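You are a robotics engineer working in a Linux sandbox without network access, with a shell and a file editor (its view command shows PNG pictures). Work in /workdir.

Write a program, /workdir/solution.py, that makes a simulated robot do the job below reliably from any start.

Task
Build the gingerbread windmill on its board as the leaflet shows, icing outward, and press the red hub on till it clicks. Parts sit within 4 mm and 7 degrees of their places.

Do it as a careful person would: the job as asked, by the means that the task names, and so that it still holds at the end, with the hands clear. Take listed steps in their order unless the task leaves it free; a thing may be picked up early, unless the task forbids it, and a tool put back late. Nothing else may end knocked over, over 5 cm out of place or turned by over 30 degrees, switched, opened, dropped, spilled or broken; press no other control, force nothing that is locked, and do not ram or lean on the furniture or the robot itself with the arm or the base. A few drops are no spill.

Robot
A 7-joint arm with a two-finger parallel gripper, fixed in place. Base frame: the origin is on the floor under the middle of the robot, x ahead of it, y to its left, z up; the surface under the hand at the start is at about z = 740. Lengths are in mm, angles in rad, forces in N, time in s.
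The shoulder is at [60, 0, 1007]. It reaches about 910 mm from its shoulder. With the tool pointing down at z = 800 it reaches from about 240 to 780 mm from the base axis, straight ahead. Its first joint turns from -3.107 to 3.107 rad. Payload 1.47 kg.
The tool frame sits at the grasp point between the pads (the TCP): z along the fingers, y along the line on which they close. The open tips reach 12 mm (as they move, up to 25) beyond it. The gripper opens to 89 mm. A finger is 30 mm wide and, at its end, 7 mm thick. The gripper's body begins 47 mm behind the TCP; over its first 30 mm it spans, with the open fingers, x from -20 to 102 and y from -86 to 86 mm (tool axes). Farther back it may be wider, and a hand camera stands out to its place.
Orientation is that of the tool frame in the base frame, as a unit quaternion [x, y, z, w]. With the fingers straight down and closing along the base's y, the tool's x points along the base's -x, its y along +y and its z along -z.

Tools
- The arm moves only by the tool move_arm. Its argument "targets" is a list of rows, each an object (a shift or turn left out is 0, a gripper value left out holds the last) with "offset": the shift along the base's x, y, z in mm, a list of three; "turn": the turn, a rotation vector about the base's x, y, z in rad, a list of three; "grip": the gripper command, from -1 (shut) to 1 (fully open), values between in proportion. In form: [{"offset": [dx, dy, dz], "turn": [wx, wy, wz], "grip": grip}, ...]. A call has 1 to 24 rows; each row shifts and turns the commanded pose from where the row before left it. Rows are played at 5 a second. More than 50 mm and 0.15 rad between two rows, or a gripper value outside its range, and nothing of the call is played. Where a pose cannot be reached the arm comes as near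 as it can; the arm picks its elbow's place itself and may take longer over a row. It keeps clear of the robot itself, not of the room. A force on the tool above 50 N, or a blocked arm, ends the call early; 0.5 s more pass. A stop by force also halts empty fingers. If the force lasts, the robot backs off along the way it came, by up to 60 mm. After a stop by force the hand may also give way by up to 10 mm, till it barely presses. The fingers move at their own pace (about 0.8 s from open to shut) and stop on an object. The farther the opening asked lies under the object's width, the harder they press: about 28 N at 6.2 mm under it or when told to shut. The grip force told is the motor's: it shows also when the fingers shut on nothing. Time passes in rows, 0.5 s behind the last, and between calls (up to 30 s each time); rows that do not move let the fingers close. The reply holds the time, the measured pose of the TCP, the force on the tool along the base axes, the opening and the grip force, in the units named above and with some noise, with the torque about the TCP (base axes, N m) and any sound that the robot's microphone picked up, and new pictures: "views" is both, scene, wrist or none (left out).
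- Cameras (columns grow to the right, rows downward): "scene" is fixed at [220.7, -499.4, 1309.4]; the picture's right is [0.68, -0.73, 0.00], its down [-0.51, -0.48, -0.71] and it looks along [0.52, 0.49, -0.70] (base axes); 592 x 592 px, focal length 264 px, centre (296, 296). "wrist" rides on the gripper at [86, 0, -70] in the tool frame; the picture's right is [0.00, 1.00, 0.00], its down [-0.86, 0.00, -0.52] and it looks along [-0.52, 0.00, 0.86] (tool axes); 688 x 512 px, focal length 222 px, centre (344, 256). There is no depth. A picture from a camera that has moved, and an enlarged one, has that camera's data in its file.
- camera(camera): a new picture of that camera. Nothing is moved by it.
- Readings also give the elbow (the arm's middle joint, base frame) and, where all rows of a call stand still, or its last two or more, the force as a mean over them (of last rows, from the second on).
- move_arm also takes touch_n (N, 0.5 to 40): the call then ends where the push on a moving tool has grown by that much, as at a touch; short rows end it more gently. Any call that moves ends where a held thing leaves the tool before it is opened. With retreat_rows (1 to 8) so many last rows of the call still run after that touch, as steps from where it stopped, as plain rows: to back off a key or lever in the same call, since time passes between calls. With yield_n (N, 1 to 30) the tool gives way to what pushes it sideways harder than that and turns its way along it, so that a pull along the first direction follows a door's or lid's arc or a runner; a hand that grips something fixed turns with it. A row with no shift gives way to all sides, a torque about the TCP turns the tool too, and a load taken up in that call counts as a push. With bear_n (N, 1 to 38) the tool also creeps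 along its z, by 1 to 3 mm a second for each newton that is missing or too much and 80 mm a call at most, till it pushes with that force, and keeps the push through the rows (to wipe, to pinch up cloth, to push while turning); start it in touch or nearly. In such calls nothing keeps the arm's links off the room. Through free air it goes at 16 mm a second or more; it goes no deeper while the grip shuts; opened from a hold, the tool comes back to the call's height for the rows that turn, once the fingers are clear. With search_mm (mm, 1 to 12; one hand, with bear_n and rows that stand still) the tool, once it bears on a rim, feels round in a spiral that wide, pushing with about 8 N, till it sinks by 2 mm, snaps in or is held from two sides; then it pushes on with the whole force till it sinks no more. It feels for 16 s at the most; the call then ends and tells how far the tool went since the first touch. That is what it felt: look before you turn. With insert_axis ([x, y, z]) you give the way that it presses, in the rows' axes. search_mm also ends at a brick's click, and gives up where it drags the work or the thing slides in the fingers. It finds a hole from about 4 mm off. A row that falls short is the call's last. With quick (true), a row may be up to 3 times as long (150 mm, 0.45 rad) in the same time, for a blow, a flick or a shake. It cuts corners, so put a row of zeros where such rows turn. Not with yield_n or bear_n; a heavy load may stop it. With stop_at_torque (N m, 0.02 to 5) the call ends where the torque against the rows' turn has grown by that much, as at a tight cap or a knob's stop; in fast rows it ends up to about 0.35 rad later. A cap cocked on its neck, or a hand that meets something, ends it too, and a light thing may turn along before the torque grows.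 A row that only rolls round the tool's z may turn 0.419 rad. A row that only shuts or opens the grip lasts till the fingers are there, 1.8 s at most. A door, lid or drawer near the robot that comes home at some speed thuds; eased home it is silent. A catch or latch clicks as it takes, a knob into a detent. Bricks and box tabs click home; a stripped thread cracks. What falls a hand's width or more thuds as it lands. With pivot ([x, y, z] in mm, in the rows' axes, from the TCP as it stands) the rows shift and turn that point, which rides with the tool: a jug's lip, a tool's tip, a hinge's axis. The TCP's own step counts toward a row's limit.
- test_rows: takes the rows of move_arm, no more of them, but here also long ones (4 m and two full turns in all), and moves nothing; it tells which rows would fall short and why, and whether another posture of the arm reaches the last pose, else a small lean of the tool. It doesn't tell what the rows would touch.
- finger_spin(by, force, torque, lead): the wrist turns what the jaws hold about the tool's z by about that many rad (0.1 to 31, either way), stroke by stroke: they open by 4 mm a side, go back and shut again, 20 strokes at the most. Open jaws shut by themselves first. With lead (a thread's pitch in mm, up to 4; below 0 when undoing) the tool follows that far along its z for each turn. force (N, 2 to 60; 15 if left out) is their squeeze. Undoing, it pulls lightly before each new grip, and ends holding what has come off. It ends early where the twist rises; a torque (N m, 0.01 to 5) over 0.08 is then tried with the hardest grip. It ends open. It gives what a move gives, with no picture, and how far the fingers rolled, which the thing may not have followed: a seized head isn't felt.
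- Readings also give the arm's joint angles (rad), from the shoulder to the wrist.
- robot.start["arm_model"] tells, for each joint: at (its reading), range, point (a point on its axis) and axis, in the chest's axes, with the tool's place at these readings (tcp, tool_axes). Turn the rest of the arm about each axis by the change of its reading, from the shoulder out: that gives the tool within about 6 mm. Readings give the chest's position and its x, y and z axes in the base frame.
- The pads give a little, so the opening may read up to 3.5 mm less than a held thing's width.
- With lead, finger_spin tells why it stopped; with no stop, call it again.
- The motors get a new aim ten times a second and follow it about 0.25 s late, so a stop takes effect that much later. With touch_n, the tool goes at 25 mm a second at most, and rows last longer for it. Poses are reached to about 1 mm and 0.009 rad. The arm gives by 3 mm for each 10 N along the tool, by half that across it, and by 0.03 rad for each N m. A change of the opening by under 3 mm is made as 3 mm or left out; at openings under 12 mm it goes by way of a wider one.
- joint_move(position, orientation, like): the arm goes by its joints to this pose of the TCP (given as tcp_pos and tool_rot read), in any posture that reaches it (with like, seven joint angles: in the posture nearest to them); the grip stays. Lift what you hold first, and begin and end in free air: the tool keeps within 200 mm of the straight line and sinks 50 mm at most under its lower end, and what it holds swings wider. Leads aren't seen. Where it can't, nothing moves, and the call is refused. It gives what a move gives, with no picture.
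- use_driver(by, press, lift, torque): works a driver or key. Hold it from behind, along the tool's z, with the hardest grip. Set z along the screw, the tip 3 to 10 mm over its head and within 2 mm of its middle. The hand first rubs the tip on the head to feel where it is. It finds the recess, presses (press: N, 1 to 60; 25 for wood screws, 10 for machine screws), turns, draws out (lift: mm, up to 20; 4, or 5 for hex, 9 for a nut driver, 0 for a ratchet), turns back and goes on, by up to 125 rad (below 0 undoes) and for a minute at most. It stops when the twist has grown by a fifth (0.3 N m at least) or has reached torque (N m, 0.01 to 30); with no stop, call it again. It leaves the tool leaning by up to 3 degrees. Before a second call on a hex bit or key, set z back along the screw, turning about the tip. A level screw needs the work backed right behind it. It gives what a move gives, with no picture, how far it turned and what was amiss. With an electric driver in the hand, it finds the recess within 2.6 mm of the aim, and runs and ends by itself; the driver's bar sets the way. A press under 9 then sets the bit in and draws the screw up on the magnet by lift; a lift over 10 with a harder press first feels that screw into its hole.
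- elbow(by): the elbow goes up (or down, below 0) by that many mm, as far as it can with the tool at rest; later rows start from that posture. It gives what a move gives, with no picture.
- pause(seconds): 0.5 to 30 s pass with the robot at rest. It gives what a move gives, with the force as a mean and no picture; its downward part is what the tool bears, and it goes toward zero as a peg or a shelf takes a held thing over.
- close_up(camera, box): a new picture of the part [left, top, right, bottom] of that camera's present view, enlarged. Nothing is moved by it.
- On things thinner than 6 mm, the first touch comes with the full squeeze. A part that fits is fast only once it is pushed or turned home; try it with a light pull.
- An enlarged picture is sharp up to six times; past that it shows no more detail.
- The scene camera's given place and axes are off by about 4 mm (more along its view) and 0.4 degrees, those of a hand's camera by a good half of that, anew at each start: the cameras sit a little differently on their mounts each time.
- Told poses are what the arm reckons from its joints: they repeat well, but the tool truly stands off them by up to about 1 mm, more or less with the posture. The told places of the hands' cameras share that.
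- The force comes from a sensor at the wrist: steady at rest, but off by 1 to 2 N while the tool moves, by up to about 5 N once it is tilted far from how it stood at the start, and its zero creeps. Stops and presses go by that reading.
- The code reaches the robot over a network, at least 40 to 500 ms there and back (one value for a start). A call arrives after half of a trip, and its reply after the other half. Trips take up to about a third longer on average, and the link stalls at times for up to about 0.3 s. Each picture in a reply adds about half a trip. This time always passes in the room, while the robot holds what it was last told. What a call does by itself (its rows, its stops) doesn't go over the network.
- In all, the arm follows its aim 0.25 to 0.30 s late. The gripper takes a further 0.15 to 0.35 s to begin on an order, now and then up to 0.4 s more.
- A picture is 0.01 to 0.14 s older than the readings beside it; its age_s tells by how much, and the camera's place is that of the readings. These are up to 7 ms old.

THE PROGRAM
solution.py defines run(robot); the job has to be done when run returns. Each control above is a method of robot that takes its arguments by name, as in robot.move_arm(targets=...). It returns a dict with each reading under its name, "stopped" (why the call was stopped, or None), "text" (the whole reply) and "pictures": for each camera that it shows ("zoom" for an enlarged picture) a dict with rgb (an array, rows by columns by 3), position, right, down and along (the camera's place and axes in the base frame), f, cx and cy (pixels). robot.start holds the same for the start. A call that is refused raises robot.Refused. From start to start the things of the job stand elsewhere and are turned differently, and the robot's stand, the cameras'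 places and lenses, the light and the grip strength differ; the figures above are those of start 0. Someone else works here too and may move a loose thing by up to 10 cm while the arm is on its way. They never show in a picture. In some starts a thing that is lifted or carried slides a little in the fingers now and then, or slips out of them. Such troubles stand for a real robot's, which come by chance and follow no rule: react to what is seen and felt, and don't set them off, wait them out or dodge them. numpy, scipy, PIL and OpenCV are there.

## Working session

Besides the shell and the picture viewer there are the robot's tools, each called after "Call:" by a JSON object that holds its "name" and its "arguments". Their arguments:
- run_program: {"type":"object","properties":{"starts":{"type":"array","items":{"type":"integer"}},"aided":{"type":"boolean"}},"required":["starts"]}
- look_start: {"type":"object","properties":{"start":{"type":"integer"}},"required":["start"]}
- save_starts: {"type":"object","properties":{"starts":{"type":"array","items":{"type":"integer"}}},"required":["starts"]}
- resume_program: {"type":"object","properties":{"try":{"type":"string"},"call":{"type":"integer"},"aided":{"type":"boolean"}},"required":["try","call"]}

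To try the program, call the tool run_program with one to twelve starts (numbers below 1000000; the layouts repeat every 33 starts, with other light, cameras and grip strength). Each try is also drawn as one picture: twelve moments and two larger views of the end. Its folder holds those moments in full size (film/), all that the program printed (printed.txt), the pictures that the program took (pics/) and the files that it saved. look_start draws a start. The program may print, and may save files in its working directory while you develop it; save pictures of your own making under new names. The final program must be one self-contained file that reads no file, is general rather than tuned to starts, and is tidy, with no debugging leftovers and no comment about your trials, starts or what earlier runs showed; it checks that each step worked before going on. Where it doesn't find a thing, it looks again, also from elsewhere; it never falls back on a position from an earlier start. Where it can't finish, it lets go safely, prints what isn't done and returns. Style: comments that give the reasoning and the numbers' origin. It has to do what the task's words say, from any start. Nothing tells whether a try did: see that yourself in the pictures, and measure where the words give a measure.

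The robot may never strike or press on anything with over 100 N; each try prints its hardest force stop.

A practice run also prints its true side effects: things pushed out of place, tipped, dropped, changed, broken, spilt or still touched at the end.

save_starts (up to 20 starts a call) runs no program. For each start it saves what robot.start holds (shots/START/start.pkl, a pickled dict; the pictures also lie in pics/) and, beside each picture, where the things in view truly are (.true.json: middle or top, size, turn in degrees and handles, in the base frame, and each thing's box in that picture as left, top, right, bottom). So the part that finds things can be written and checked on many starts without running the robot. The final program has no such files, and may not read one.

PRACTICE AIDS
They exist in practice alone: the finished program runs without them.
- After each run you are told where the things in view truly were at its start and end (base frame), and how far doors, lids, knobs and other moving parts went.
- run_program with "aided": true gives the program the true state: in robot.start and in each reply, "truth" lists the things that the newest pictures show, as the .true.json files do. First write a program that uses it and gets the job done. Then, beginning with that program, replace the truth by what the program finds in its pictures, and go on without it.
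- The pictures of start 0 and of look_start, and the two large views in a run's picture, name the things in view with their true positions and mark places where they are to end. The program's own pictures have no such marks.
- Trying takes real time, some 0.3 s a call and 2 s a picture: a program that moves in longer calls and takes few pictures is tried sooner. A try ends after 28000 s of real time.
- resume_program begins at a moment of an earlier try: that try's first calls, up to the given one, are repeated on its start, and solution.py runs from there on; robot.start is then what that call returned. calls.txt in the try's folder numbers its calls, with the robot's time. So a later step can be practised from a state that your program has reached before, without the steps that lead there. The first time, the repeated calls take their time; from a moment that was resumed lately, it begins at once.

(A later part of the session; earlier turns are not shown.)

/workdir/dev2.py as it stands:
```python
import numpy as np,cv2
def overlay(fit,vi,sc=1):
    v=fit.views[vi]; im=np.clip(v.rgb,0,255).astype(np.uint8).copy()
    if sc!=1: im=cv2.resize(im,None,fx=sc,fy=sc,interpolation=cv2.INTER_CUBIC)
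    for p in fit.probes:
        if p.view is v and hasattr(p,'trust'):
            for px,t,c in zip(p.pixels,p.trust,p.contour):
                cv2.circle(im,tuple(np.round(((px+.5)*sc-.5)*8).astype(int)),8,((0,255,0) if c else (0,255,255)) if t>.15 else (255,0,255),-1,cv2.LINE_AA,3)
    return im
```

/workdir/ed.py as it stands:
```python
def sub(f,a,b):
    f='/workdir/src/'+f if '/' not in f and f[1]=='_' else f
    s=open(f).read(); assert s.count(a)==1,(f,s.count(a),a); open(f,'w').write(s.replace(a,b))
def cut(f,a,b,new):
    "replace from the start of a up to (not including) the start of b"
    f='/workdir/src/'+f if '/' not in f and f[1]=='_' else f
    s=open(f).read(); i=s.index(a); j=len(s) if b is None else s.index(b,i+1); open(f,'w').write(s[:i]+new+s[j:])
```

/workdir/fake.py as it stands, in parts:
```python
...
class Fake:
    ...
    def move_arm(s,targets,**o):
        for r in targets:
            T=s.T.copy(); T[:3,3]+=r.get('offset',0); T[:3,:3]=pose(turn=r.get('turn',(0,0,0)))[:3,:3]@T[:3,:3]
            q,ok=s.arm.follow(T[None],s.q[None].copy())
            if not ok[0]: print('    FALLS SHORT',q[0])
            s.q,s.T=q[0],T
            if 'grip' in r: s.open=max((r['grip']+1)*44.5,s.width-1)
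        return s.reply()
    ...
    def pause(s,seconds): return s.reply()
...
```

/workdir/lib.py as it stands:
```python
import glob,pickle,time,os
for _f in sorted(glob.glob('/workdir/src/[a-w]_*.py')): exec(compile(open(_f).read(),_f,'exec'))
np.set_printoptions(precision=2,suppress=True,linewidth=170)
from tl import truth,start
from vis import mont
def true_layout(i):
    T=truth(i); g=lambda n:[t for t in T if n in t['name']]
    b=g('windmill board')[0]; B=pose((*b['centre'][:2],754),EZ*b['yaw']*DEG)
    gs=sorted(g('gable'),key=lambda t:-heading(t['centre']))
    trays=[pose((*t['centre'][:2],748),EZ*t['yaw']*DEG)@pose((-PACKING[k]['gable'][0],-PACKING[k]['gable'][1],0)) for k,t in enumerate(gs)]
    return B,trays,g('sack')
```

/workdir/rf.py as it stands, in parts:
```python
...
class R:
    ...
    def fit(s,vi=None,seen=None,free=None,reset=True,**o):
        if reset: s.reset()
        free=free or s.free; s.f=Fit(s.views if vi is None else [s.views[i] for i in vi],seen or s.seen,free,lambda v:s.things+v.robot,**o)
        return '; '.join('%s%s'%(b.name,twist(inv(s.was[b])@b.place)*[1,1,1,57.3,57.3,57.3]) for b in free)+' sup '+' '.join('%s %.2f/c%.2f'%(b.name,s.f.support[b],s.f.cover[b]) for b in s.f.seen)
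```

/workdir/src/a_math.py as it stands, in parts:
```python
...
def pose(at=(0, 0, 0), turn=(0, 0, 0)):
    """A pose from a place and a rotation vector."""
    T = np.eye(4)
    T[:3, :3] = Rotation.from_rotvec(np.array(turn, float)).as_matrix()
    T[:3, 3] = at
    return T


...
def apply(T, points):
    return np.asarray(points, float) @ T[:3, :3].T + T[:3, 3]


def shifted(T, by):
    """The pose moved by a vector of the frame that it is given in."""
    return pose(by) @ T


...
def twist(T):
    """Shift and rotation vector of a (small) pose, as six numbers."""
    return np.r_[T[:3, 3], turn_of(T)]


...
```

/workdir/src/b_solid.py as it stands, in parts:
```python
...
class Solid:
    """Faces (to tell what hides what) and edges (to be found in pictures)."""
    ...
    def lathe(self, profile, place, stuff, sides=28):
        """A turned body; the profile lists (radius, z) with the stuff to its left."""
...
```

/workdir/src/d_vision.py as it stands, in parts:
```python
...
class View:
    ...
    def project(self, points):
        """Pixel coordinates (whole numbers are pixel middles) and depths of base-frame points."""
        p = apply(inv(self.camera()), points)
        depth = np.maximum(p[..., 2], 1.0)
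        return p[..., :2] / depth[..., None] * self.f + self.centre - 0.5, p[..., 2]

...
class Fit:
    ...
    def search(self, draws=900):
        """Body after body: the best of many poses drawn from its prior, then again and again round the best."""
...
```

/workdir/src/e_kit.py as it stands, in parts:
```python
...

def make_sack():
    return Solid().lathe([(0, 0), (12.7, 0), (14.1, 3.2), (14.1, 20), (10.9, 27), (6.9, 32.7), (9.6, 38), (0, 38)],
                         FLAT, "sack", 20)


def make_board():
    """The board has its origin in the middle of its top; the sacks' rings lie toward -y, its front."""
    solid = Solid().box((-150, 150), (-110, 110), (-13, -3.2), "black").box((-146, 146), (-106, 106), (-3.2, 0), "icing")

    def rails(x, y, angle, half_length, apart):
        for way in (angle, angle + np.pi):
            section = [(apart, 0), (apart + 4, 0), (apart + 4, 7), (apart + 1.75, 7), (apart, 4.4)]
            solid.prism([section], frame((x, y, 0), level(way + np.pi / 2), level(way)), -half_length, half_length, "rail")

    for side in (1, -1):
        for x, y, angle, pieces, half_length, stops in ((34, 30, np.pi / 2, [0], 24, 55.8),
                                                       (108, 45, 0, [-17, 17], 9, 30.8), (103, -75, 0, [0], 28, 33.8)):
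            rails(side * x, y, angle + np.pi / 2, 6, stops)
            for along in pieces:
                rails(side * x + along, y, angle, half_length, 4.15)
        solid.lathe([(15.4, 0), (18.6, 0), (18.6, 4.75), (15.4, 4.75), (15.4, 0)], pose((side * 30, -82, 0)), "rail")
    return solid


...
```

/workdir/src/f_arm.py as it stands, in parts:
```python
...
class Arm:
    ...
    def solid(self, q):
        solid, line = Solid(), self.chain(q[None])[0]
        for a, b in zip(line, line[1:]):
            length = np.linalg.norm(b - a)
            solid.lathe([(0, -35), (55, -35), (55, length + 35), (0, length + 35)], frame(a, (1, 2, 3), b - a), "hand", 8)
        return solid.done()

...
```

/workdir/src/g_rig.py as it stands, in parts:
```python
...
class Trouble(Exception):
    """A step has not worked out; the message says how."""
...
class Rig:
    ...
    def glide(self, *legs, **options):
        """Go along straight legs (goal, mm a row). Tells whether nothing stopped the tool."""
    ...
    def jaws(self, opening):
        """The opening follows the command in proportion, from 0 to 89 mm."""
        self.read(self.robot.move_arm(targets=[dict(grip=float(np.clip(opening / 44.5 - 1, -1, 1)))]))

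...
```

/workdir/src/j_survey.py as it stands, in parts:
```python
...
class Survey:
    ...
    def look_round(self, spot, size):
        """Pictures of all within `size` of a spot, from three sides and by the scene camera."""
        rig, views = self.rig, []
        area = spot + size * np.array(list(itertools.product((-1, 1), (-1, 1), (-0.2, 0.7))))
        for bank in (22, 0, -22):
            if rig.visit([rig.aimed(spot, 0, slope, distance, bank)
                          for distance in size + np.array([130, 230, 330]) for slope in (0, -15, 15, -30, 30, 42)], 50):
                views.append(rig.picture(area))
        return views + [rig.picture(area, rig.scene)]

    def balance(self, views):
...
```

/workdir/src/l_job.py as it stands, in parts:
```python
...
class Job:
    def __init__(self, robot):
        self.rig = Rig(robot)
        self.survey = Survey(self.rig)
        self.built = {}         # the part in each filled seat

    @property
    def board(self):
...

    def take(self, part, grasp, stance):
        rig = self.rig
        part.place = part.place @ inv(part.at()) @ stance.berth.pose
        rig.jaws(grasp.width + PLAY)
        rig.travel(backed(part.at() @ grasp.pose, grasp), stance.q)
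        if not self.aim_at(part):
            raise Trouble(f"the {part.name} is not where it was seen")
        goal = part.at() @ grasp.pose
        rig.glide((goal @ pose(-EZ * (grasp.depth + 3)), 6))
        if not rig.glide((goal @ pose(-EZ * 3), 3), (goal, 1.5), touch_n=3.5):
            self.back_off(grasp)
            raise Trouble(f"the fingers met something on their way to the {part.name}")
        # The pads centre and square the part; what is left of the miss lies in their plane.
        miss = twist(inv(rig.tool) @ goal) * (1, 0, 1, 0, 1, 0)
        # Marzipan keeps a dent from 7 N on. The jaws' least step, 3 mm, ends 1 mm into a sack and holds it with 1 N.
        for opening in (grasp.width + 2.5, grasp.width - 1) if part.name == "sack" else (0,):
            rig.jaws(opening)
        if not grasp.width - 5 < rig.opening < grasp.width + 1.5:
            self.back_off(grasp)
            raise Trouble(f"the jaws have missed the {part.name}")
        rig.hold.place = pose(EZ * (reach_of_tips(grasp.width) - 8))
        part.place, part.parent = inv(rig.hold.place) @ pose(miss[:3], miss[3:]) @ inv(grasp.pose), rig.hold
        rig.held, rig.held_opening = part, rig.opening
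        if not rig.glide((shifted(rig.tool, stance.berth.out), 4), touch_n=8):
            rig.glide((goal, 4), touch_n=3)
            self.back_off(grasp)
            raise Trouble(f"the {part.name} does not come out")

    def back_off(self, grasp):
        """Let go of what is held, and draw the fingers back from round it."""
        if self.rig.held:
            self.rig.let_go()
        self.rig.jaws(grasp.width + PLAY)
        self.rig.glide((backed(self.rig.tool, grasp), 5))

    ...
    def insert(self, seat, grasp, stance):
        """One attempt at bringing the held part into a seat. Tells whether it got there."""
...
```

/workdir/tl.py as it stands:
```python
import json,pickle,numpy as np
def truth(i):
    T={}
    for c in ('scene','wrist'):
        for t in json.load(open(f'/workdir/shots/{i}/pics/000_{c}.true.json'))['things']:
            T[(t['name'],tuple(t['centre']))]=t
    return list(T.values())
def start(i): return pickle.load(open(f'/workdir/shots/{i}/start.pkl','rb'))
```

Call:
{"name": "resume_program", "arguments": {"try": "024_start4", "call": 617}}

```text
start 4: the program ran to its end; ended at 1086 s after 97 calls; force stops 0; side effects: none; picture: runs/032_start4/film.png
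truly, at the start (base frame, mm): iced windmill board middle [492.0, 255.0, 750.0], turned -44.0 degrees; gingerbread wall middle [251.0, 589.0, 798.0], turned -40.0 degrees; gingerbread gable middle [296.0, 662.0, 823.0], turned -40.0 degrees; gingerbread roof middle [365.0, 492.0, 785.0], turned -40.0 degrees; forked gingerbread tree middle [177.0, 541.0, 784.0], turned -40.0 degrees; pointed gingerbread tree middle [253.0, 476.0, 794.0], turned -40.0 degrees; gingerbread fence middle [329.0, 411.0, 769.0], turned -40.0 degrees; marzipan sack middle [107.0, 388.0, 759.0], turned -27.0 degrees; gingerbread wall middle [761.0, 141.0, 798.0], turned -43.0 degrees; gingerbread gable middle [875.0, 36.0, 823.0], turned -43.0 degrees; gingerbread roof middle [817.0, -27.0, 785.0], turned -43.0 degrees; forked gingerbread tree middle [707.0, 75.0, 784.0], turned -43.0 degrees; pointed gingerbread tree middle [774.0, -103.0, 794.0], turned -43.0 degrees; gingerbread fence middle [713.0, -155.0, 769.0], turned -43.0 degrees; marzipan sack middle [266.0, 411.0, 767.0], turned 149.0 degrees; gingerbread sail cross middle [422.0, 555.0, 822.0], turned -40.0 degrees
truly, at the end (base frame, mm): iced windmill board middle [492.0, 255.0, 750.0], turned -44.0 degrees; gingerbread wall middle [538.0, 253.0, 804.0], turned 46.0 degrees; gingerbread roof middle [537.0, 255.0, 882.0], turned 46.0 degrees; pointed gingerbread tree middle [600.0, 211.0, 800.0], turned -134.0 degrees; gingerbread fence middle [514.0, 129.0, 775.0], turned 137.0 degrees; marzipan sack middle [109.0, 386.0, 759.0], turned -25.0 degrees; gingerbread wall middle [489.0, 300.0, 804.0], turned -134.0 degrees; gingerbread gable middle [539.0, 303.0, 829.0], turned 136.0 degrees; gingerbread roof middle [491.0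, 300.0, 882.0], turned -134.0 degrees; forked gingerbread tree middle [444.0, 363.0, 790.0], turned 136.0 degrees; pointed gingerbread tree middle [445.0, 363.0, 800.0], turned -134.0 degrees; gingerbread fence middle [366.0, 272.0, 775.0], turned -44.0 degrees; marzipan sack middle [457.0, 174.0, 773.0], turned -16.0 degrees; gingerbread sail cross middle [468.0, 230.0, 871.0], turned 136.0 degrees; striped ridge stick middle [514.0, 277.0, 913.0], turned -44.0 degrees; red hub sweet middle [459.0, 220.0, 871.0], turned -43.0 degrees
26.4/1.2 dt 1.2 26.4/0.7 26.4/1.3 | 25.6/2.0 dt 1.8 25.6/1.3 25.6/1.1 | 25.6/1.9 dt 1.2 25.6/1.7 25.6/1.2 | 25.6/1.6 dt 1.4 25.6/2.0 25.6/1.3
25.3/1.6 dt 1.4 25.6/0.9 25.6/1.6 | 25.6/1.6 dt 1.4 25.6/1.4 25.6/1.7 | 25.6/1.7 dt 1.3 25.6/2.2 25.6/1.4 | 25.6/2.1 dt 1.4 25.6/1.6 25.6/1.8
25.6/2.3 dt 1.2 25.3/1.4 25.3/2.2 | 25.6/2.1 dt 1.3 25.6/1.9 25.6/2.0 | 25.3/2.5 dt 1.4 25.3/1.4 25.3/2.2 | 25.6/2.1 dt 1.4 25.6/1.6 25.6/1.5
25.3/2.1 dt 1.3 25.3/2.5 25.3/1.9 | 25.3/1.8 dt 1.3 25.3/1.8 25.3/1.6 | 25.3/2.3 dt 1.4 25.3/1.4 25.3/2.4 | 25.3/2.2 dt 1.4 25.3/1.5 25.3/1.5
25.3/2.1 dt 1.4 25.3/2.2 25.3/1.4 | 25.9/0.1! dt 2.1 26.4/0.7 26.4/0.6 | 26.4/0.3 dt 1.2 26.4/0.3 26.4/0.1 | 26.4/0.0 dt 1.2 26.4/0.1 26.4/0.1
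26.4/0.1 dt 1.2 26.4/0.1 26.4/0.0 | 26.4/0.0 dt 1.2 26.4/0.1 26.4/0.1 | 26.4/0.0 dt 1.2 26.4/0.1 26.4/0.1 | 26.4/0.1 dt 1.2 26.4/0.1 26.4/0.0
```

```bash
cd /workdir; cat rf.py mont.py; python3 - <<'E'
from PIL import Image
ims=[Image.open(f) for f in ('runs/028_start5/fit423.jpg','runs/028_start7/fit207.jpg','runs/023_start1/fit119.jpg')]
o=Image.new('RGB',(688*3//1,512))
for k,i in enumerate(ims): o.paste(i.crop((0,0,688,512)),(688*k,0))
o.resize((1548,384)).save('v/a.png')
E
grep -n "fit20[0-7] " runs/028_start7/printed.txt | cut -c1-150
```

```text
# replay of saved fits
from lib import *
from dev2 import overlay
SO=dict(SOLIDS,tray0=TRAYS[0],tray1=TRAYS[1],leaflet=LEAFLET)
class R:
    def __init__(s,f):
        D=pickle.load(open(f,'rb')); B=s.B=[Body(n,SO.get(k),p) for n,k,p,_ in D['bodies']]
        for b,(_,_,_,par) in zip(B,D['bodies']): b.parent=None if par is None else HAND if isinstance(par,str) else B[par]
        s.things=[B[i] for i in D['things']]; s.seen=[B[i] for i in D['seen']]; s.free={B[i]:v for i,v in D['free'].items()}; s.was={b:b.place for b in B}; s.views=[]
        for im,f,c,m,tool,rob in D['views']:
            v=View.__new__(View); v.rgb=cv2.imdecode(im,1).astype(np.float32)/.7; v.f,v.centre,v.mount,v.tool=f,c,B[m],tool; v.size=np.array(v.rgb.shape[1::-1]); v.robot=[]
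            for faces,par in rob:
                so=Solid(); so.faces=faces; P=np.vstack([x[0][0] for x in faces]); so.edges=[(p,p,EX,EX,'hand',False,False) for p in P]; v.robot.append(Body('r',so.done(),np.eye(4),HAND if par else None))
            s.views.append(v)
        s.by={b.name:b for b in B}
    def reset(s):
        for b,p in s.was.items(): b.place=p
    def fit(s,vi=None,seen=None,free=None,reset=True,**o):
        if reset: s.reset()
        free=free or s.free; s.f=Fit(s.views if vi is None else [s.views[i] for i in vi],seen or s.seen,free,lambda v:s.things+v.robot,**o)
        return '; '.join('%s%s'%(b.name,twist(inv(s.was[b])@b.place)*[1,1,1,57.3,57.3,57.3]) for b in free)+' sup '+' '.join('%s %.2f/c%.2f'%(b.name,s.f.support[b],s.f.cover[b]) for b in s.f.seen)
import sys,glob
from PIL import Image
out=sys.argv[1]; cols=int(sys.argv[2]); fs=sys.argv[3:]
ims=[Image.open(f).convert('RGB') for f in fs]
w=max(i.size[0] for i in ims); h=max(i.size[1] for i in ims)
M=Image.new('RGB',(w*cols,h*((len(ims)+cols-1)//cols)))
for k,im in enumerate(ims): M.paste(im,((k%cols)*w,(k//cols)*h))
M.save(out)
314:  fit200 #753 sack[-3.1 -1.3 0.2 0.8 -0.2 0.0] | sup sack 0.10/137 c0.09 0.5s
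315:  fit201 #753 sack[-0.5 -0.2 0.1 -0.1 -0.0 -0.0] | sup sack 0.10/136 c0.09 0.4s
316:  fit202 #753 sack[-3.4 -2.5 1.1 4.1 -1.3 0.1] | sup sack 0.32/150 c0.78 0.5s
317:  fit203 #753 sack[-0.2 0.1 -0.1 0.3 0.2 -0.0] | sup sack 0.33/149 c0.78 0.4s
318:  fit204 #753 sack[-0.5 0.6 1.7 -5.0 -1.8 -0.2] | sup sack 0.30/316 c0.87 0.5s
319:  fit205 #753 sack[0.6 -0.1 0.3 -0.5 -0.5 0.0] | sup sack 0.28/312 c0.87 0.5s
320:  fit206 #753 sack[-4.5 -0.1 -1.8 1.6 2.5 -0.2] | sup sack 0.19/149 c0.79 0.5s
321:  fit207 #753 sack[-0.4 0.1 0.1 0.1 0.6 -0.1] | sup sack 0.20/149 c0.78 0.4s
```

View /workdir/v/a.png

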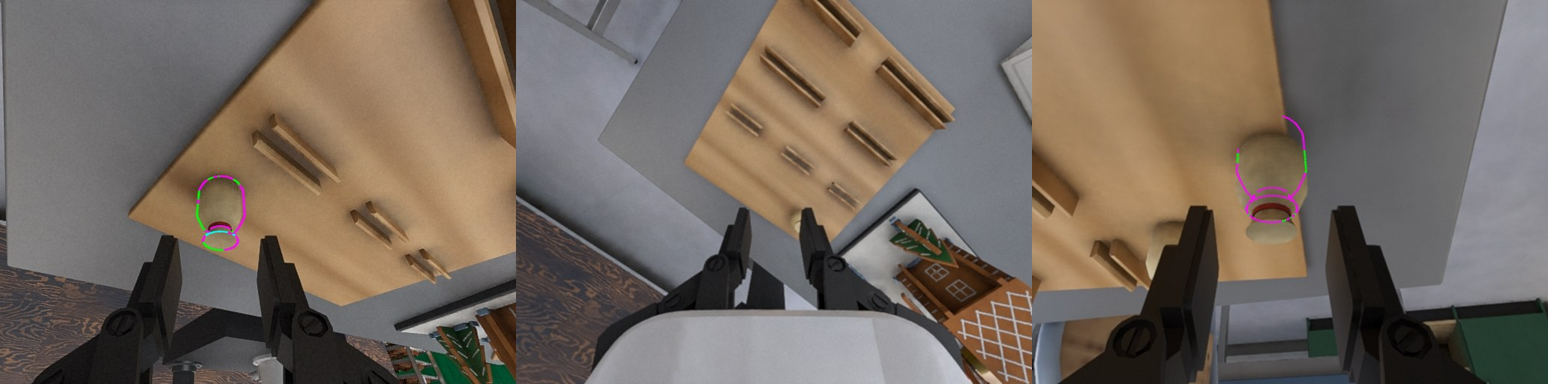

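```bash
cd /workdir; cat lib.py | head -30; cat > /tmp/a.py <<'E'
import sys; sys.path.insert(0,'/workdir')
from rf import *
from PIL import Image
out=[]
for f in ('runs/028_start5/fit174.pkl','runs/028_start7/fit216.pkl','runs/028_start5/fit178.pkl'):
    r=R(f); r.fit(); v=r.views[0]; b=r.seen[0]
    px,_=v.project(apply(b.at(v.tool),b.solid.corners)); c=px.mean(0); h=np.ptp(px,axis=0).max()*.55; k=250/h
    M=np.float32([[k,0,250-k*c[0]],[0,k,250-k*c[1]]]); im=cv2.warpAffine(np.clip(v.rgb*1.2,0,255).astype(np.uint8),M,(500,500),flags=cv2.INTER_CUBIC)
    for rad,z,col in ((8.3,31.3,(0,255,255)),(8.3,33.8,(0,255,0))):
        a=np.linspace(0,6.28,30); p,_=v.project(apply(b.at(v.tool),np.c_[rad*np.cos(a),rad*np.sin(a),0*a+z]))
        for q in p: cv2.circle(im,tuple(np.int32((q-c)*k+250)),1,col,-1)
    for p in r.f.probes:
        if p.view is v and p.body is b:
            for q in p.pixels: cv2.circle(im,tuple(np.int32((q-c)*k+250)),1,(0,0,255),-1)
    out.append(im)
Image.fromarray(np.hstack(out)).save('v/a.png')
E
python3 /tmp/a.py
```

```text
import glob,pickle,time,os
for _f in sorted(glob.glob('/workdir/src/[a-w]_*.py')): exec(compile(open(_f).read(),_f,'exec'))
np.set_printoptions(precision=2,suppress=True,linewidth=170)
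from tl import truth,start
from vis import mont
def true_layout(i):
    T=truth(i); g=lambda n:[t for t in T if n in t['name']]
    b=g('windmill board')[0]; B=pose((*b['centre'][:2],754),EZ*b['yaw']*DEG)
    gs=sorted(g('gable'),key=lambda t:-heading(t['centre']))
    trays=[pose((*t['centre'][:2],748),EZ*t['yaw']*DEG)@pose((-PACKING[k]['gable'][0],-PACKING[k]['gable'][1],0)) for k,t in enumerate(gs)]
    return B,trays,g('sack')
```

View /workdir/v/a.png

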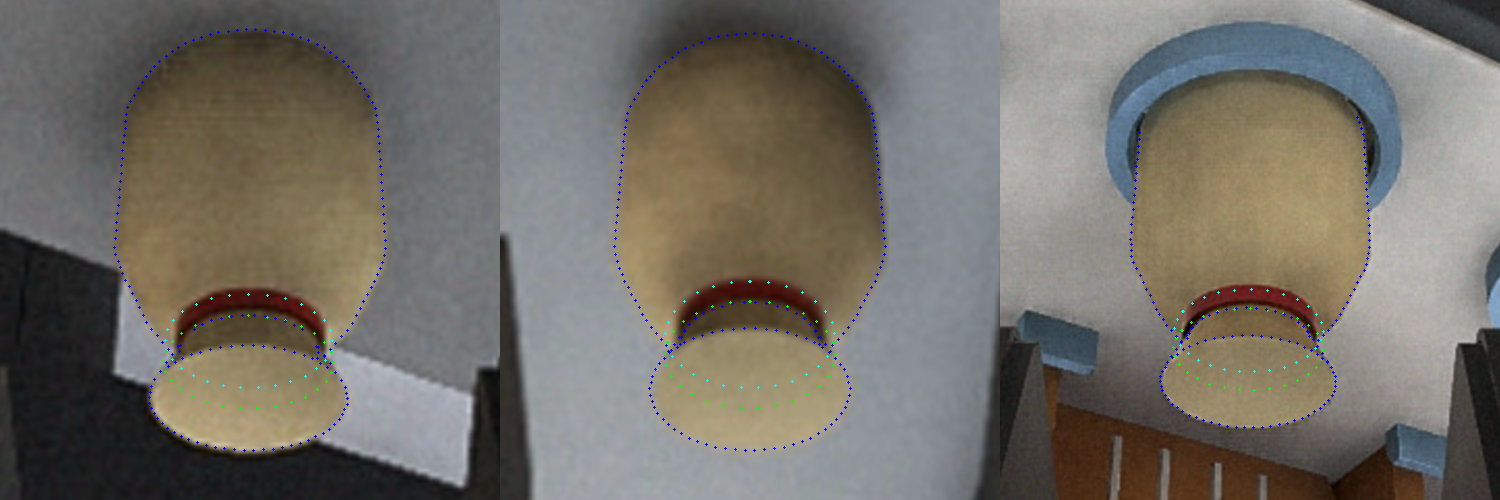

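```bash
cd /workdir; cat > /tmp/e.py <<'E'
import sys; sys.path.insert(0,'/workdir')
from ed import *
cut('e_kit.py','def make_sack','def make_board','''def make_sack():
    profile = [(0, 0), (12.7, 0), (14.1, 3.2), (14.1, 20), (10.9, 27), (7.4, 30.3), (6.9, 33), (9.6, 38), (0, 38)]
    return Solid().lathe(profile, FLAT, "sack", 20).lathe([(0, 30.3), (7.6, 30.3), (7.6, 33.2), (0, 33.2)], FLAT, "red", 20)


''')
E
python3 /tmp/e.py; sed -i "s#'runs/028_start7/fit216.pkl','runs/028_start5/fit178.pkl'#'runs/028_start5/fit423.pkl','runs/028_start7/fit210.pkl'#; s#r.fit();#print(r.fit());#; /for rad,z,col/,+2d" /tmp/a.py; python3 /tmp/a.py; awk '/== right wall at call 71/,/== gable/' runs/028_start7/printed.txt | cut -c1-210 | head -40
```

```text
sack[-0.82  0.1  -0.13  0.1   0.21 -0.06] sup sack 0.90/c0.93
sack[ 0.99 -0.2  -0.1  -0.06  0.08  0.25] sup sack 0.49/c0.91
sack[ 0.98  0.19 -0.29  0.22  0.03 -0.3 ] sup sack 0.72/c0.91
== right wall at call 71 t 143
 take wall g 0.06 at [20.  0. 93.] depth 32 cost 0.11 tilt 0 q [ 0.69  0.98 -0.    0.93  0.    1.23  2.14]
  fit24 #77 tray[0.5 -0.1 0.1 0.2 0.1 0.1] | sup tray 0.46/1137 c0.98 gable 0.92/844 c0.91 0.5s
 put right wall cost 0.00 tilt 0 q [0.02 0.27 0.   2.07 0.   0.8  0.02]
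  fit25 #86 board[0.3 -0.5 -0.1 -0.0 -0.0 -0.0] | sup board 0.88/3193 c0.99 wall 0.94/322 c0.91 0.3s
   #87 move_arm F [-1.7 -0.2  5.9] open 6.4 None
   #88 pause F [-1.5 -0.3  5.7] open 6.4 None
  fit26 #90 hold[3.6 0.3 4.0 -0.3 0.4 -0.2] | sup wall 0.57/1417 c0.79 board 0.77/5296 c0.97 0.7s
  fit27 #90 hold[-7.2 0.2 16.4 0.2 0.8 0.2] | sup wall 0.47/1502 c0.83 0.4s
 PRESENT
  fit28 #95 hold[0.7 -0.2 0.3 0.1 0.1 0.1] | sup wall 0.58/1600 c0.76 board 0.77/5892 c0.99 0.7s
  fit29 #95 hold[0.7 -0.3 0.4 0.2 0.1 0.2] | sup wall 0.59/1600 c0.76 0.5s
  fit30 #98 board[-0.2 -0.5 0.5 -0.0 0.0 0.0] | sup board 0.89/3313 c0.99 wall 0.93/321 c0.91 0.3s
  fit31 #102 hold[-0.4 -0.1 0.2 -0.1 -0.1 -0.1] | sup wall 0.61/1434 c0.79 board 0.79/5270 c0.98 0.6s
  fit32 #102 hold[-0.4 -0.1 0.2 -0.2 -0.2 -0.2] | sup wall 0.61/1430 c0.80 0.4s
   #104 move_arm F [-0.3 -0.1  0.3] open 6.4 stopped in row 3: TOUCH
   #105 move_arm F [-0.5 -0.3  0.6] open 6.4 stopped in row 3: TOUCH
   left 12.3 open 6.4
 PRESENT
  fit33 #111 hold[0.6 -0.1 0.0 0.0 -0.0 0.1] | sup wall 0.58/1600 c0.76 board 0.76/5898 c0.99 0.6s
  fit34 #111 hold[0.6 -0.0 -0.0 0.1 -0.0 0.1] | sup wall 0.58/1599 c0.75 0.4s
  fit35 #114 board[-0.9 -0.4 0.5 -0.0 0.0 0.0] | sup board 0.88/3315 c0.99 wall 0.77/326 c0.91 0.3s
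  fit36 #118 hold[-0.3 -0.0 0.2 -0.0 -0.2 -0.1] | sup wall 0.62/1435 c0.80 board 0.77/5322 c0.98 0.6s
  fit37 #118 hold[-0.3 -0.0 0.2 -0.1 -0.3 -0.1] | sup wall 0.62/1415 c0.80 0.4s
   #120 move_arm F [0.3 0.  0.3] open 6.4 stopped in row 3: TOUCH
   #121 move_arm F [0.  0.  0.6] open 6.4 stopped in row 3: TOUCH
   left 12.1 open 6.4
 PRESENT
  fit38 #127 hold[-0.3 -0.2 0.4 0.1 0.2 0.2] | sup wall 0.59/1576 c0.83 board 0.77/6245 c0.99 0.6s
  fit39 #127 hold[-0.3 0.1 0.3 0.2 0.2 0.3] | sup wall 0.59/1560 c0.83 0.4s
  fit40 #130 board[0.2 0.6 0.3 0.0 0.0 0.0] | sup board 0.87/3353 c0.99 wall 0.89/331 c0.91 0.2s
  fit41 #134 hold[0.2 0.1 -0.5 -0.1 -0.2 -0.1] | sup wall 0.63/1421 c0.80 board 0.79/5330 c0.98 0.5s
  fit42 #134 hold[0.1 0.2 -0.6 -0.2 -0.3 -0.2] | sup wall 0.63/1418 c0.80 0.4s
   #136 move_arm F [ 0.4 -0.2  0.5] open 6.4 stopped in row 3: TOUCH
   #137 move_arm F [-0.2 -0.2  1.5] open 6.4 stopped in row 3: TOUCH
   left 12.3 open 6.4
 PRESENT
  fit43 #143 hold[0.1 0.1 -0.5 0.2 0.2 0.1] | sup wall 0.57/1583 c0.75 board 0.77/5882 c0.99 0.6s
  fit44 #143 hold[0.1 0.1 -0.5 0.3 0.2 0.2] | sup wall 0.58/1587 c0.75 0.4s
  fit45 #148 scene[-0.4 0.1 2.5 0.0 -0.0 -0.0]; hold[-0.0 -0.4 3.3 0.2 1.7 -0.0] | sup wall 0.60/1084 c0.76 tray 0.62/2754 c0.95 0.9s
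```

View /workdir/v/a.png

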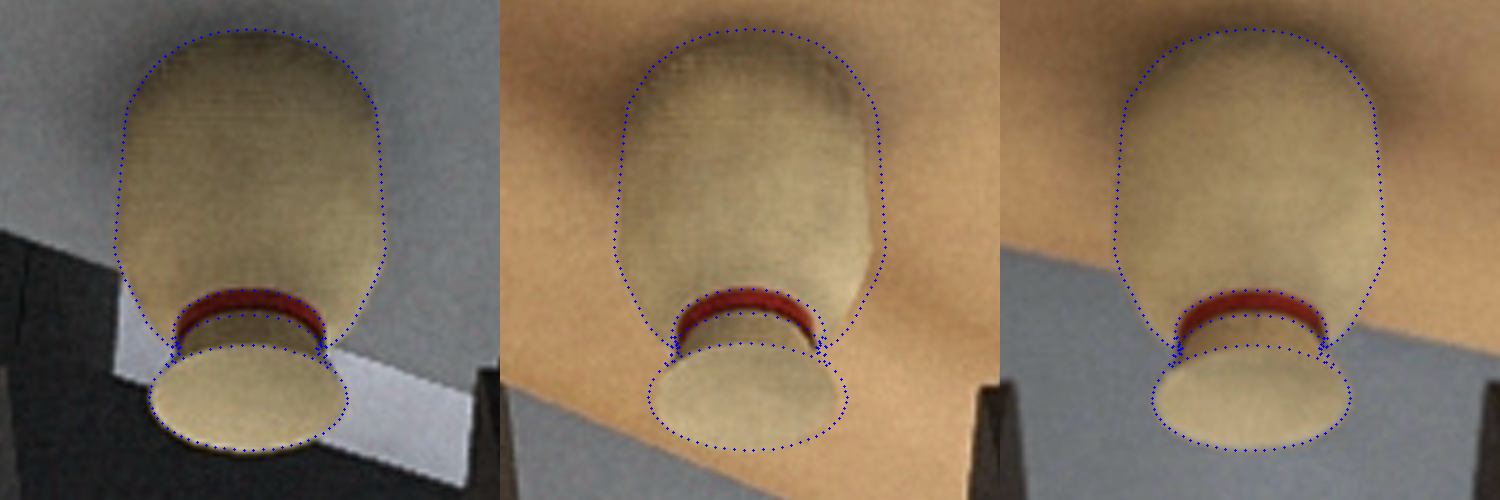

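```bash
cd /workdir; cat > solution.py <<'E'
import numpy as np
def run(robot):
    def say(r): return '%.1f/%.1f/z%.1f%s' % (r['opening'], r['finger_force'], r['ft_force'][2], '!' if r['stopped'] else '')
    def j(o, **k): return robot.move_arm(targets=[dict(grip=o/44.5-1)], **k)
    def m(dz, n, **k): return robot.move_arm(targets=[dict(offset=[0, 0, dz / n])] * n, **k)
    z0 = robot.pause(seconds=0.5)['tcp_pos'][2]
    for k in range(8):
        r = m(z0 + 17 - robot.pause(seconds=0.5)['tcp_pos'][2], 4)
        out = [say(j(26))]
        for s in range(8 if k < 2 else 2):
            r = m(-2, 3, touch_n=8) if k < 2 else m(-8, 12, touch_n=8)
            out.append(say(r))
            if r['stopped']: break
        out += ['dz %.1f' % (r['tcp_pos'][2] - z0), 'up', say(m(6, 3)), say(robot.pause(seconds=0.5)), say(m(-6, 3, touch_n=2))]
        j(36)
        print(*out)
E
```

```text
(no output)
```

Call:
{"name": "resume_program", "arguments": {"try": "024_start4", "call": 617}}

```text
start 4: the program ran to its end; ended at 1097 s after 85 calls; force stops 0; side effects: none; picture: runs/033_start4/film.png
truly, at the start (base frame, mm): iced windmill board middle [492.0, 255.0, 750.0], turned -44.0 degrees; gingerbread wall middle [251.0, 589.0, 798.0], turned -40.0 degrees; gingerbread gable middle [296.0, 662.0, 823.0], turned -40.0 degrees; gingerbread roof middle [365.0, 492.0, 785.0], turned -40.0 degrees; forked gingerbread tree middle [177.0, 541.0, 784.0], turned -40.0 degrees; pointed gingerbread tree middle [253.0, 476.0, 794.0], turned -40.0 degrees; gingerbread fence middle [329.0, 411.0, 769.0], turned -40.0 degrees; marzipan sack middle [107.0, 388.0, 759.0], turned -27.0 degrees; gingerbread wall middle [761.0, 141.0, 798.0], turned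 -43.0 degrees; gingerbread gable middle [875.0, 36.0, 823.0], turned -43.0 degrees; gingerbread roof middle [817.0, -27.0, 785.0], turned -43.0 degrees; forked gingerbread tree middle [707.0, 75.0, 784.0], turned -43.0 degrees; pointed gingerbread tree middle [774.0, -103.0, 794.0], turned -43.0 degrees; gingerbread fence middle [713.0, -155.0, 769.0], turned -43.0 degrees; marzipan sack middle [266.0, 411.0, 767.0], turned 149.0 degrees; gingerbread sail cross middle [422.0, 555.0, 822.0], turned -40.0 degrees
truly, at the end (base frame, mm): iced windmill board middle [492.0, 255.0, 750.0], turned -44.0 degrees; gingerbread wall middle [538.0, 253.0, 804.0], turned 46.0 degrees; gingerbread roof middle [537.0, 255.0, 882.0], turned 46.0 degrees; pointed gingerbread tree middle [600.0, 211.0, 800.0], turned -134.0 degrees; gingerbread fence middle [514.0, 129.0, 775.0], turned 137.0 degrees; marzipan sack middle [109.0, 383.0, 759.0], turned -25.0 degrees; gingerbread wall middle [489.0, 300.0, 804.0], turned -134.0 degrees; gingerbread gable middle [539.0, 303.0, 829.0], turned 136.0 degrees; gingerbread roof middle [491.0, 300.0, 882.0], turned -134.0 degrees; forked gingerbread tree middle [444.0, 363.0, 790.0], turned 136.0 degrees; pointed gingerbread tree middle [445.0, 363.0, 800.0], turned -134.0 degrees; gingerbread fence middle [366.0, 272.0, 775.0], turned -44.0 degrees; marzipan sack middle [457.0, 174.0, 773.0], turned -16.0 degrees; gingerbread sail cross middle [468.0, 230.0, 871.0], turned 136.0 degrees; striped ridge stick middle [514.0, 277.0, 913.0], turned -44.0 degrees; red hub sweet middle [459.0, 220.0, 871.0], turned -43.0 degrees
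25.9/0.1/z-0.2 25.9/0.1/z-0.6 25.9/0.1/z-0.2 25.9/0.3/z0.9 25.9/0.5/z1.5 25.9/0.7/z2.6 26.4/1.7/z1.8 26.4/1.2/z1.7 26.4/1.6/z2.3 dz 0.2 up 26.4/1.0/z-0.1 26.4/0.3/z-0.1 26.4/1.5/z-0.1
26.4/0.0/z-0.3 26.4/0.2/z0.2 26.4/0.1/z0.0 26.4/0.1/z0.2 26.4/0.1/z0.0 26.4/0.6/z2.2 26.4/1.3/z0.1 26.4/1.7/z2.3 26.4/1.4/z1.7 dz 0.5 up 26.4/1.3/z-0.6 26.4/1.1/z-0.6 26.4/2.0/z0.3!
26.4/0.0/z0.2 26.4/0.0/z0.1 25.9/1.5/z-0.1 dz 0.0 up 25.9/0.6/z-0.2 25.9/1.1/z-0.4 25.9/1.2/z-0.6
25.9/0.0/z0.0 25.9/0.0/z0.2 26.4/0.9/z0.9 dz 0.5 up 26.4/1.0/z-0.5 26.4/1.6/z-0.5 26.4/0.7/z0.4
26.4/0.1/z-0.3 26.4/0.1/z0.0 26.4/0.5/z0.9 dz -0.4 up 26.9/1.3/z-0.5 26.9/0.5/z-0.4 26.9/0.9/z0.0!
25.6/0.1/z-0.6 25.6/0.1/z0.1 25.9/1.0/z1.6 dz 0.7 up 25.9/1.0/z-0.3 25.9/1.3/z-0.4 25.9/1.1/z0.2!
25.9/0.1/z-0.1 25.9/0.0/z0.3 26.4/1.0/z1.0 dz 0.8 up 26.4/0.7/z-0.1 26.4/0.6/z-0.1 26.4/0.9/z0.5
26.4/0.1/z0.0 26.4/0.1/z0.4 25.6/1.5/z1.1 dz 0.9 up 25.6/1.0/z-0.8 25.6/1.0/z-0.9 25.6/1.0/z0.6!
```

```bash
cd /workdir; cat > /tmp/e.py <<'E'
import sys; sys.path.insert(0,'/workdir')
from ed import *
cut('l_job.py','''        rig.glide((goal @ pose(-EZ * (grasp.depth + 3)), 6))''','''        if not grasp.width - 5 <''','''        if not (self.wedge(part, goal) if part.name == "sack" else self.reach_round(grasp, goal)):
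            self.back_off(grasp)
            raise Trouble(f"the fingers met something on their way to the {part.name}")
        # The pads centre and square the part; what is left of the miss lies in their plane.
        miss = twist(inv(rig.tool) @ goal) * (1, 0, 1, 0, 1, 0)
''')
sub('l_job.py','''    def take(self, part, grasp, stance):''','''    def reach_round(self, grasp, goal):
        rig = self.rig
        rig.glide((goal @ pose(-EZ * (grasp.depth + 3)), 6))
        through = rig.glide((goal @ pose(-EZ * 3), 3), (goal, 1.5), touch_n=3.5)
        if through:
            rig.jaws(0)
        return through

    def wedge(self, sack, goal):
        """Marzipan keeps a dent from 7 N on, and closing jaws can strike harder than that.

        So they are set 2.5 mm too narrow above the sack and slid down over its round shoulder. That takes
        3 N, and holds the sack with 1.5 N. One that has got away before is taken more tightly.
        """
        rig = self.rig
        rig.glide((shifted(goal, 27 * EZ), 6))
        rig.jaws(max(25.5 - 0.7 * self.takes[sack], 24))
        self.takes[sack] += 1
        return rig.glide((goal, 1), touch_n=6)

    def take(self, part, grasp, stance):''')
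sub('l_job.py','''        self.built = {}         # the part in each filled seat
''','''        self.built = {}         # the part in each filled seat
        self.takes = collections.Counter()
''')
sub('j_survey.py','''for slope in (0, -15, 15, -30, 30, 42)], 50):
''','''for slope in (0, -15, 15, -30, 30, 42)], 50):
                if not rig.held and rig.opening < 80:       # open fingers hide less
                    rig.jaws(89)
''')
E
python3 /tmp/e.py; python3 mont.py v/a.png 1 runs/028_start7/fit027.jpg runs/028_start7/fit028.jpg 2>/dev/null || python3 mont.py v/a.png 1 runs/028_start7/fit026.jpg runs/028_start7/fit028.jpg
```

```text
(no output)
```

View /workdir/v/a.png

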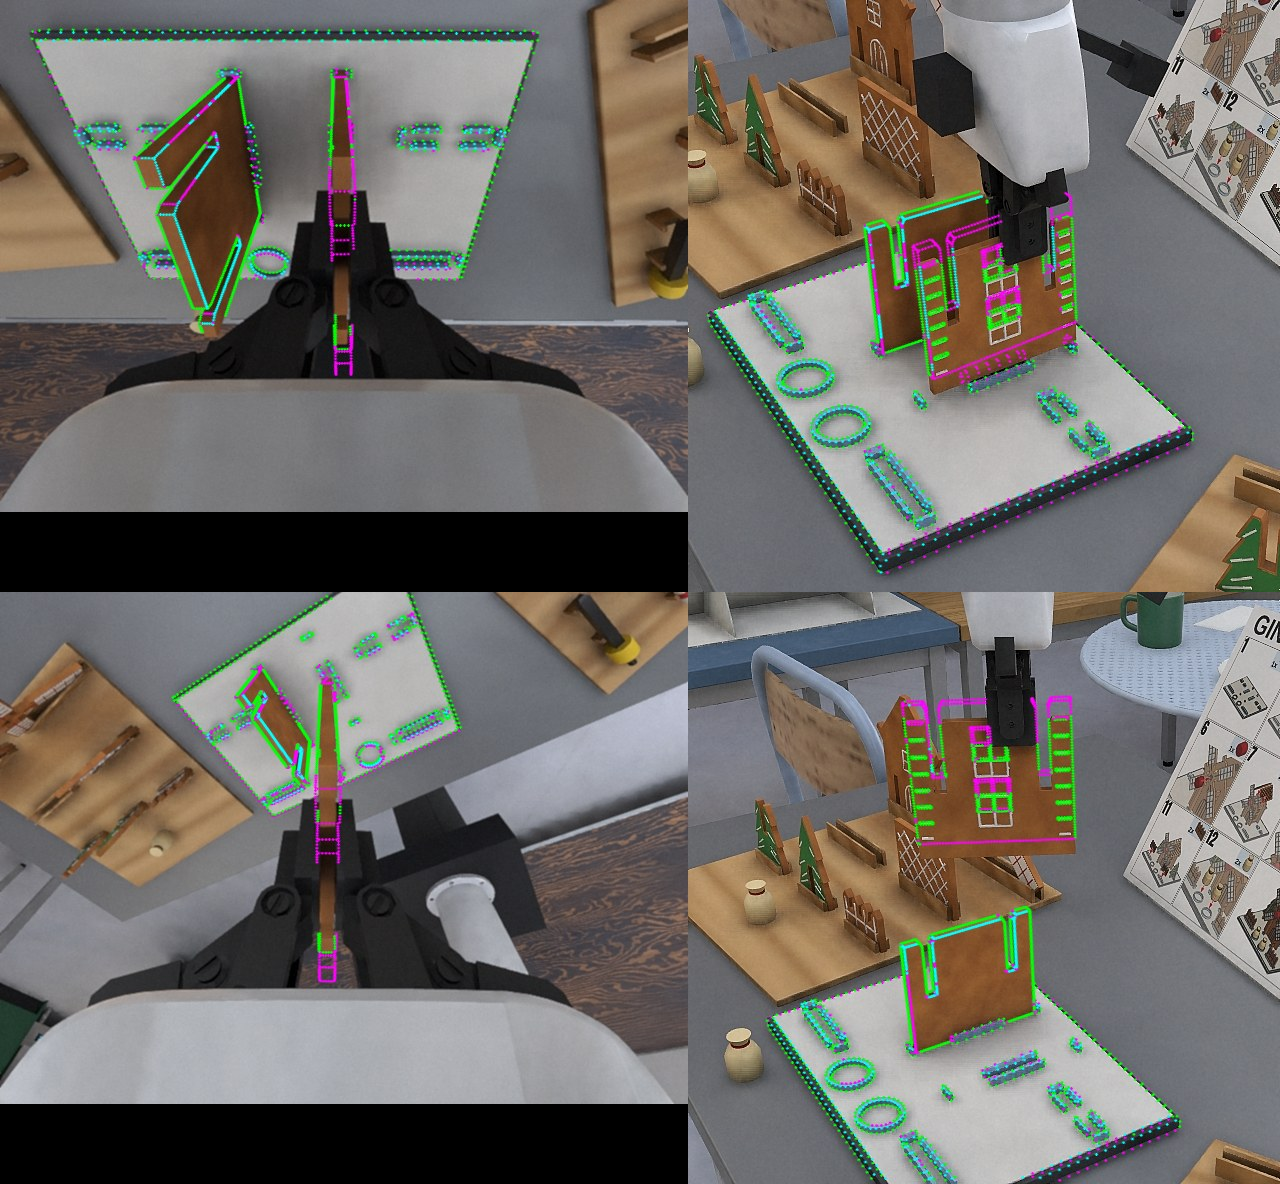

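```bash
cd /workdir; cat > st.py <<'E'
# st.py runs... : held-part fit statistics
import sys,re,collections
S=collections.defaultdict(list)
for d in sys.argv[1:]:
    prev=None
    for l in open(d+'/printed.txt'):
        m=re.search(r'fit(\d+) #(\d+) .*hold\[([^\]]*)\].*\| sup (\w+) ([\d.]+)/(\d+) c([\d.]+)(.*)',l)
        if m:
            h=list(map(float,m[3].split())); first=' c' in m[8]
            if first: S[m[4]].append((float(m[5]),float(m[7])))
            if (abs(h[0])>2 or abs(h[2])>2 or abs(h[4])>2) and float(m[5])>0.45 and m[4]!='sack': print(d[5:],m[1],'#'+m[2],m[4],'F' if first else 'w',h[0],h[2],h[4],'sup',m[5],m[6],m[7])
for k,v in S.items(): print(k,' '.join('%.2f'%a for a,c in sorted(v)))
E
python3 st.py runs/023* runs/024* runs/028*
```

```text
023_start1 11 #45 wall w -1.5 -1.9 -2.7 sup 0.68 221 0.70
023_start1 12 #45 wall w -0.6 -2.6 -0.8 sup 0.60 231 0.69
023_start1 13 #50 wall F 2.5 1.9 2.1 sup 0.80 934 0.76
023_start1 14 #50 wall w 2.7 3.0 2.3 sup 0.79 935 0.77
023_start1 16 #55 wall w -2.0 -2.2 -2.0 sup 0.68 224 0.70
023_start1 17 #55 wall w -2.6 -1.3 2.4 sup 0.67 229 0.70
023_start1 18 #60 wall F 1.8 1.6 2.1 sup 0.80 936 0.76
023_start1 19 #60 wall w 2.0 2.9 2.3 sup 0.81 946 0.77
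023_start1 33 #119 gable w -0.2 -3.3 0.4 sup 0.72 747 0.84
023_start1 92 #448 point w -3.9 4.1 1.4 sup 0.62 260 0.68
023_start1 95 #453 point w 2.6 -4.3 -1.8 sup 0.61 592 0.39
023_start1 98 #458 point w -3.6 1.4 -1.6 sup 0.72 154 0.59
023_start1 105 #488 point w -2.2 1.2 0.4 sup 0.71 729 0.72
023_start1 109 #518 fence F -1.9 2.2 -0.2 sup 0.79 380 0.72
023_start1 110 #518 fence w -1.9 2.6 -0.4 sup 0.81 384 0.72
023_start4 20 #83 wall F 1.2 3.7 -0.2 sup 0.96 959 0.81
023_start4 21 #83 wall w 1.3 4.1 -0.1 sup 0.96 953 0.81
023_start4 41 #208 sail w 2.1 3.1 -4.7 sup 0.68 387 0.79
023_start4 70 #344 roof F 0.1 2.5 3.3 sup 0.97 1784 0.73
023_start4 71 #344 roof w 0.1 2.6 3.4 sup 0.98 1778 0.73
023_start4 91 #435 fork w 1.1 2.4 -2.8 sup 0.79 170 0.73
023_start4 100 #492 point F 0.2 2.4 -0.2 sup 0.76 663 0.63
023_start4 101 #492 point w 0.1 3.1 0.1 sup 0.77 664 0.63
023_start4 106 #522 fence w -1.3 2.1 -0.2 sup 0.78 232 0.79
023_start4 112 #549 fence w -1.9 2.9 0.1 sup 0.64 124 0.75
023_start7 27 #128 gable F -0.9 1.5 -2.1 sup 0.75 709 0.91
023_start7 28 #128 gable w -1.1 1.7 -2.2 sup 0.75 670 0.91
023_start7 29 #133 gable F 2.5 -0.1 -0.4 sup 0.87 912 0.92
023_start7 30 #133 gable w 2.6 -0.0 -0.4 sup 0.89 926 0.92
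023_start7 32 #138 gable F -2.1 0.2 0.1 sup 0.78 687 0.92
023_start7 33 #138 gable w -2.5 0.4 0.2 sup 0.80 683 0.92
028_start5 21 #61 wall w 1.3 6.9 3.4 sup 0.94 521 0.89
028_start5 24 #66 wall w 0.4 5.7 1.8 sup 0.91 771 0.92
028_start5 79 #329 roof w -3.0 3.9 -0.7 sup 0.53 181 0.62
028_start5 83 #335 roof w 4.4 18.2 8.1 sup 0.95 360 0.90
028_start5 102 #388 roof F -0.3 2.7 -0.2 sup 0.93 1229 0.75
028_start5 103 #388 roof w -0.1 2.9 -0.2 sup 0.92 1226 0.75
028_start5 142 #557 point w -4.7 -4.0 -0.0 sup 0.56 596 0.67
028_start7 26 #90 wall F 3.6 4.0 0.4 sup 0.57 1417 0.79
028_start7 27 #90 wall w -7.2 16.4 0.8 sup 0.47 1502 0.83
028_start7 45 #148 wall F -0.0 3.3 1.7 sup 0.60 1084 0.76
028_start7 46 #148 wall w -1.1 3.8 2.2 sup 0.62 1107 0.79
028_start7 53 #168 wall w 0.1 10.7 -0.1 sup 0.96 1636 0.84
028_start7 126 #514 fork w -1.1 3.8 -2.5 sup 0.83 157 0.74
028_start7 127 #514 fork w -1.5 2.1 1.1 sup 0.85 154 0.76
028_start7 128 #519 fork F -0.5 -2.2 1.7 sup 0.63 773 0.78
028_start7 129 #519 fork w -0.9 -2.1 2.5 sup 0.63 773 0.78
028_start7 151 #613 point w -1.3 6.4 -0.3 sup 0.73 933 0.81
028_start7 159 #640 point w -0.2 8.6 0.7 sup 0.74 1027 0.78
028_start7 175 #706 fence w -3.2 3.1 0.0 sup 0.73 146 0.76
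wall 0.57 0.57 0.58 0.58 0.59 0.60 0.60 0.60 0.60 0.61 0.61 0.62 0.62 0.62 0.63 0.63 0.63 0.63 0.80 0.80 0.85 0.86 0.93 0.93 0.95 0.95 0.95 0.96 0.96
gable 0.75 0.76 0.78 0.79 0.81 0.81 0.87 0.88 0.90 0.92 0.92
axle 0.86 0.87 0.90 0.90
sail 0.43 0.70 0.78 0.82 0.83 0.84
hub 0.51 0.67 0.70 0.72 0.73 0.80 0.81 0.93
roof 0.23 0.42 0.73 0.79 0.84 0.89 0.93 0.94 0.96 0.97 0.97 0.98
stick 0.74 0.76 0.82 0.83
fork 0.53 0.63 0.71 0.72 0.74 0.75 0.78 0.81 0.84 0.86
point 0.29 0.30 0.30 0.51 0.65 0.68 0.69 0.69 0.71 0.73 0.74 0.75 0.76 0.76
fence 0.46 0.52 0.72 0.74 0.79 0.84 0.84 0.85
sack 0.04 0.04 0.05 0.06 0.06 0.06 0.06 0.06 0.07 0.08 0.08 0.14 0.15 0.15 0.16 0.40 0.55 0.59 0.68 0.70 0.76
```

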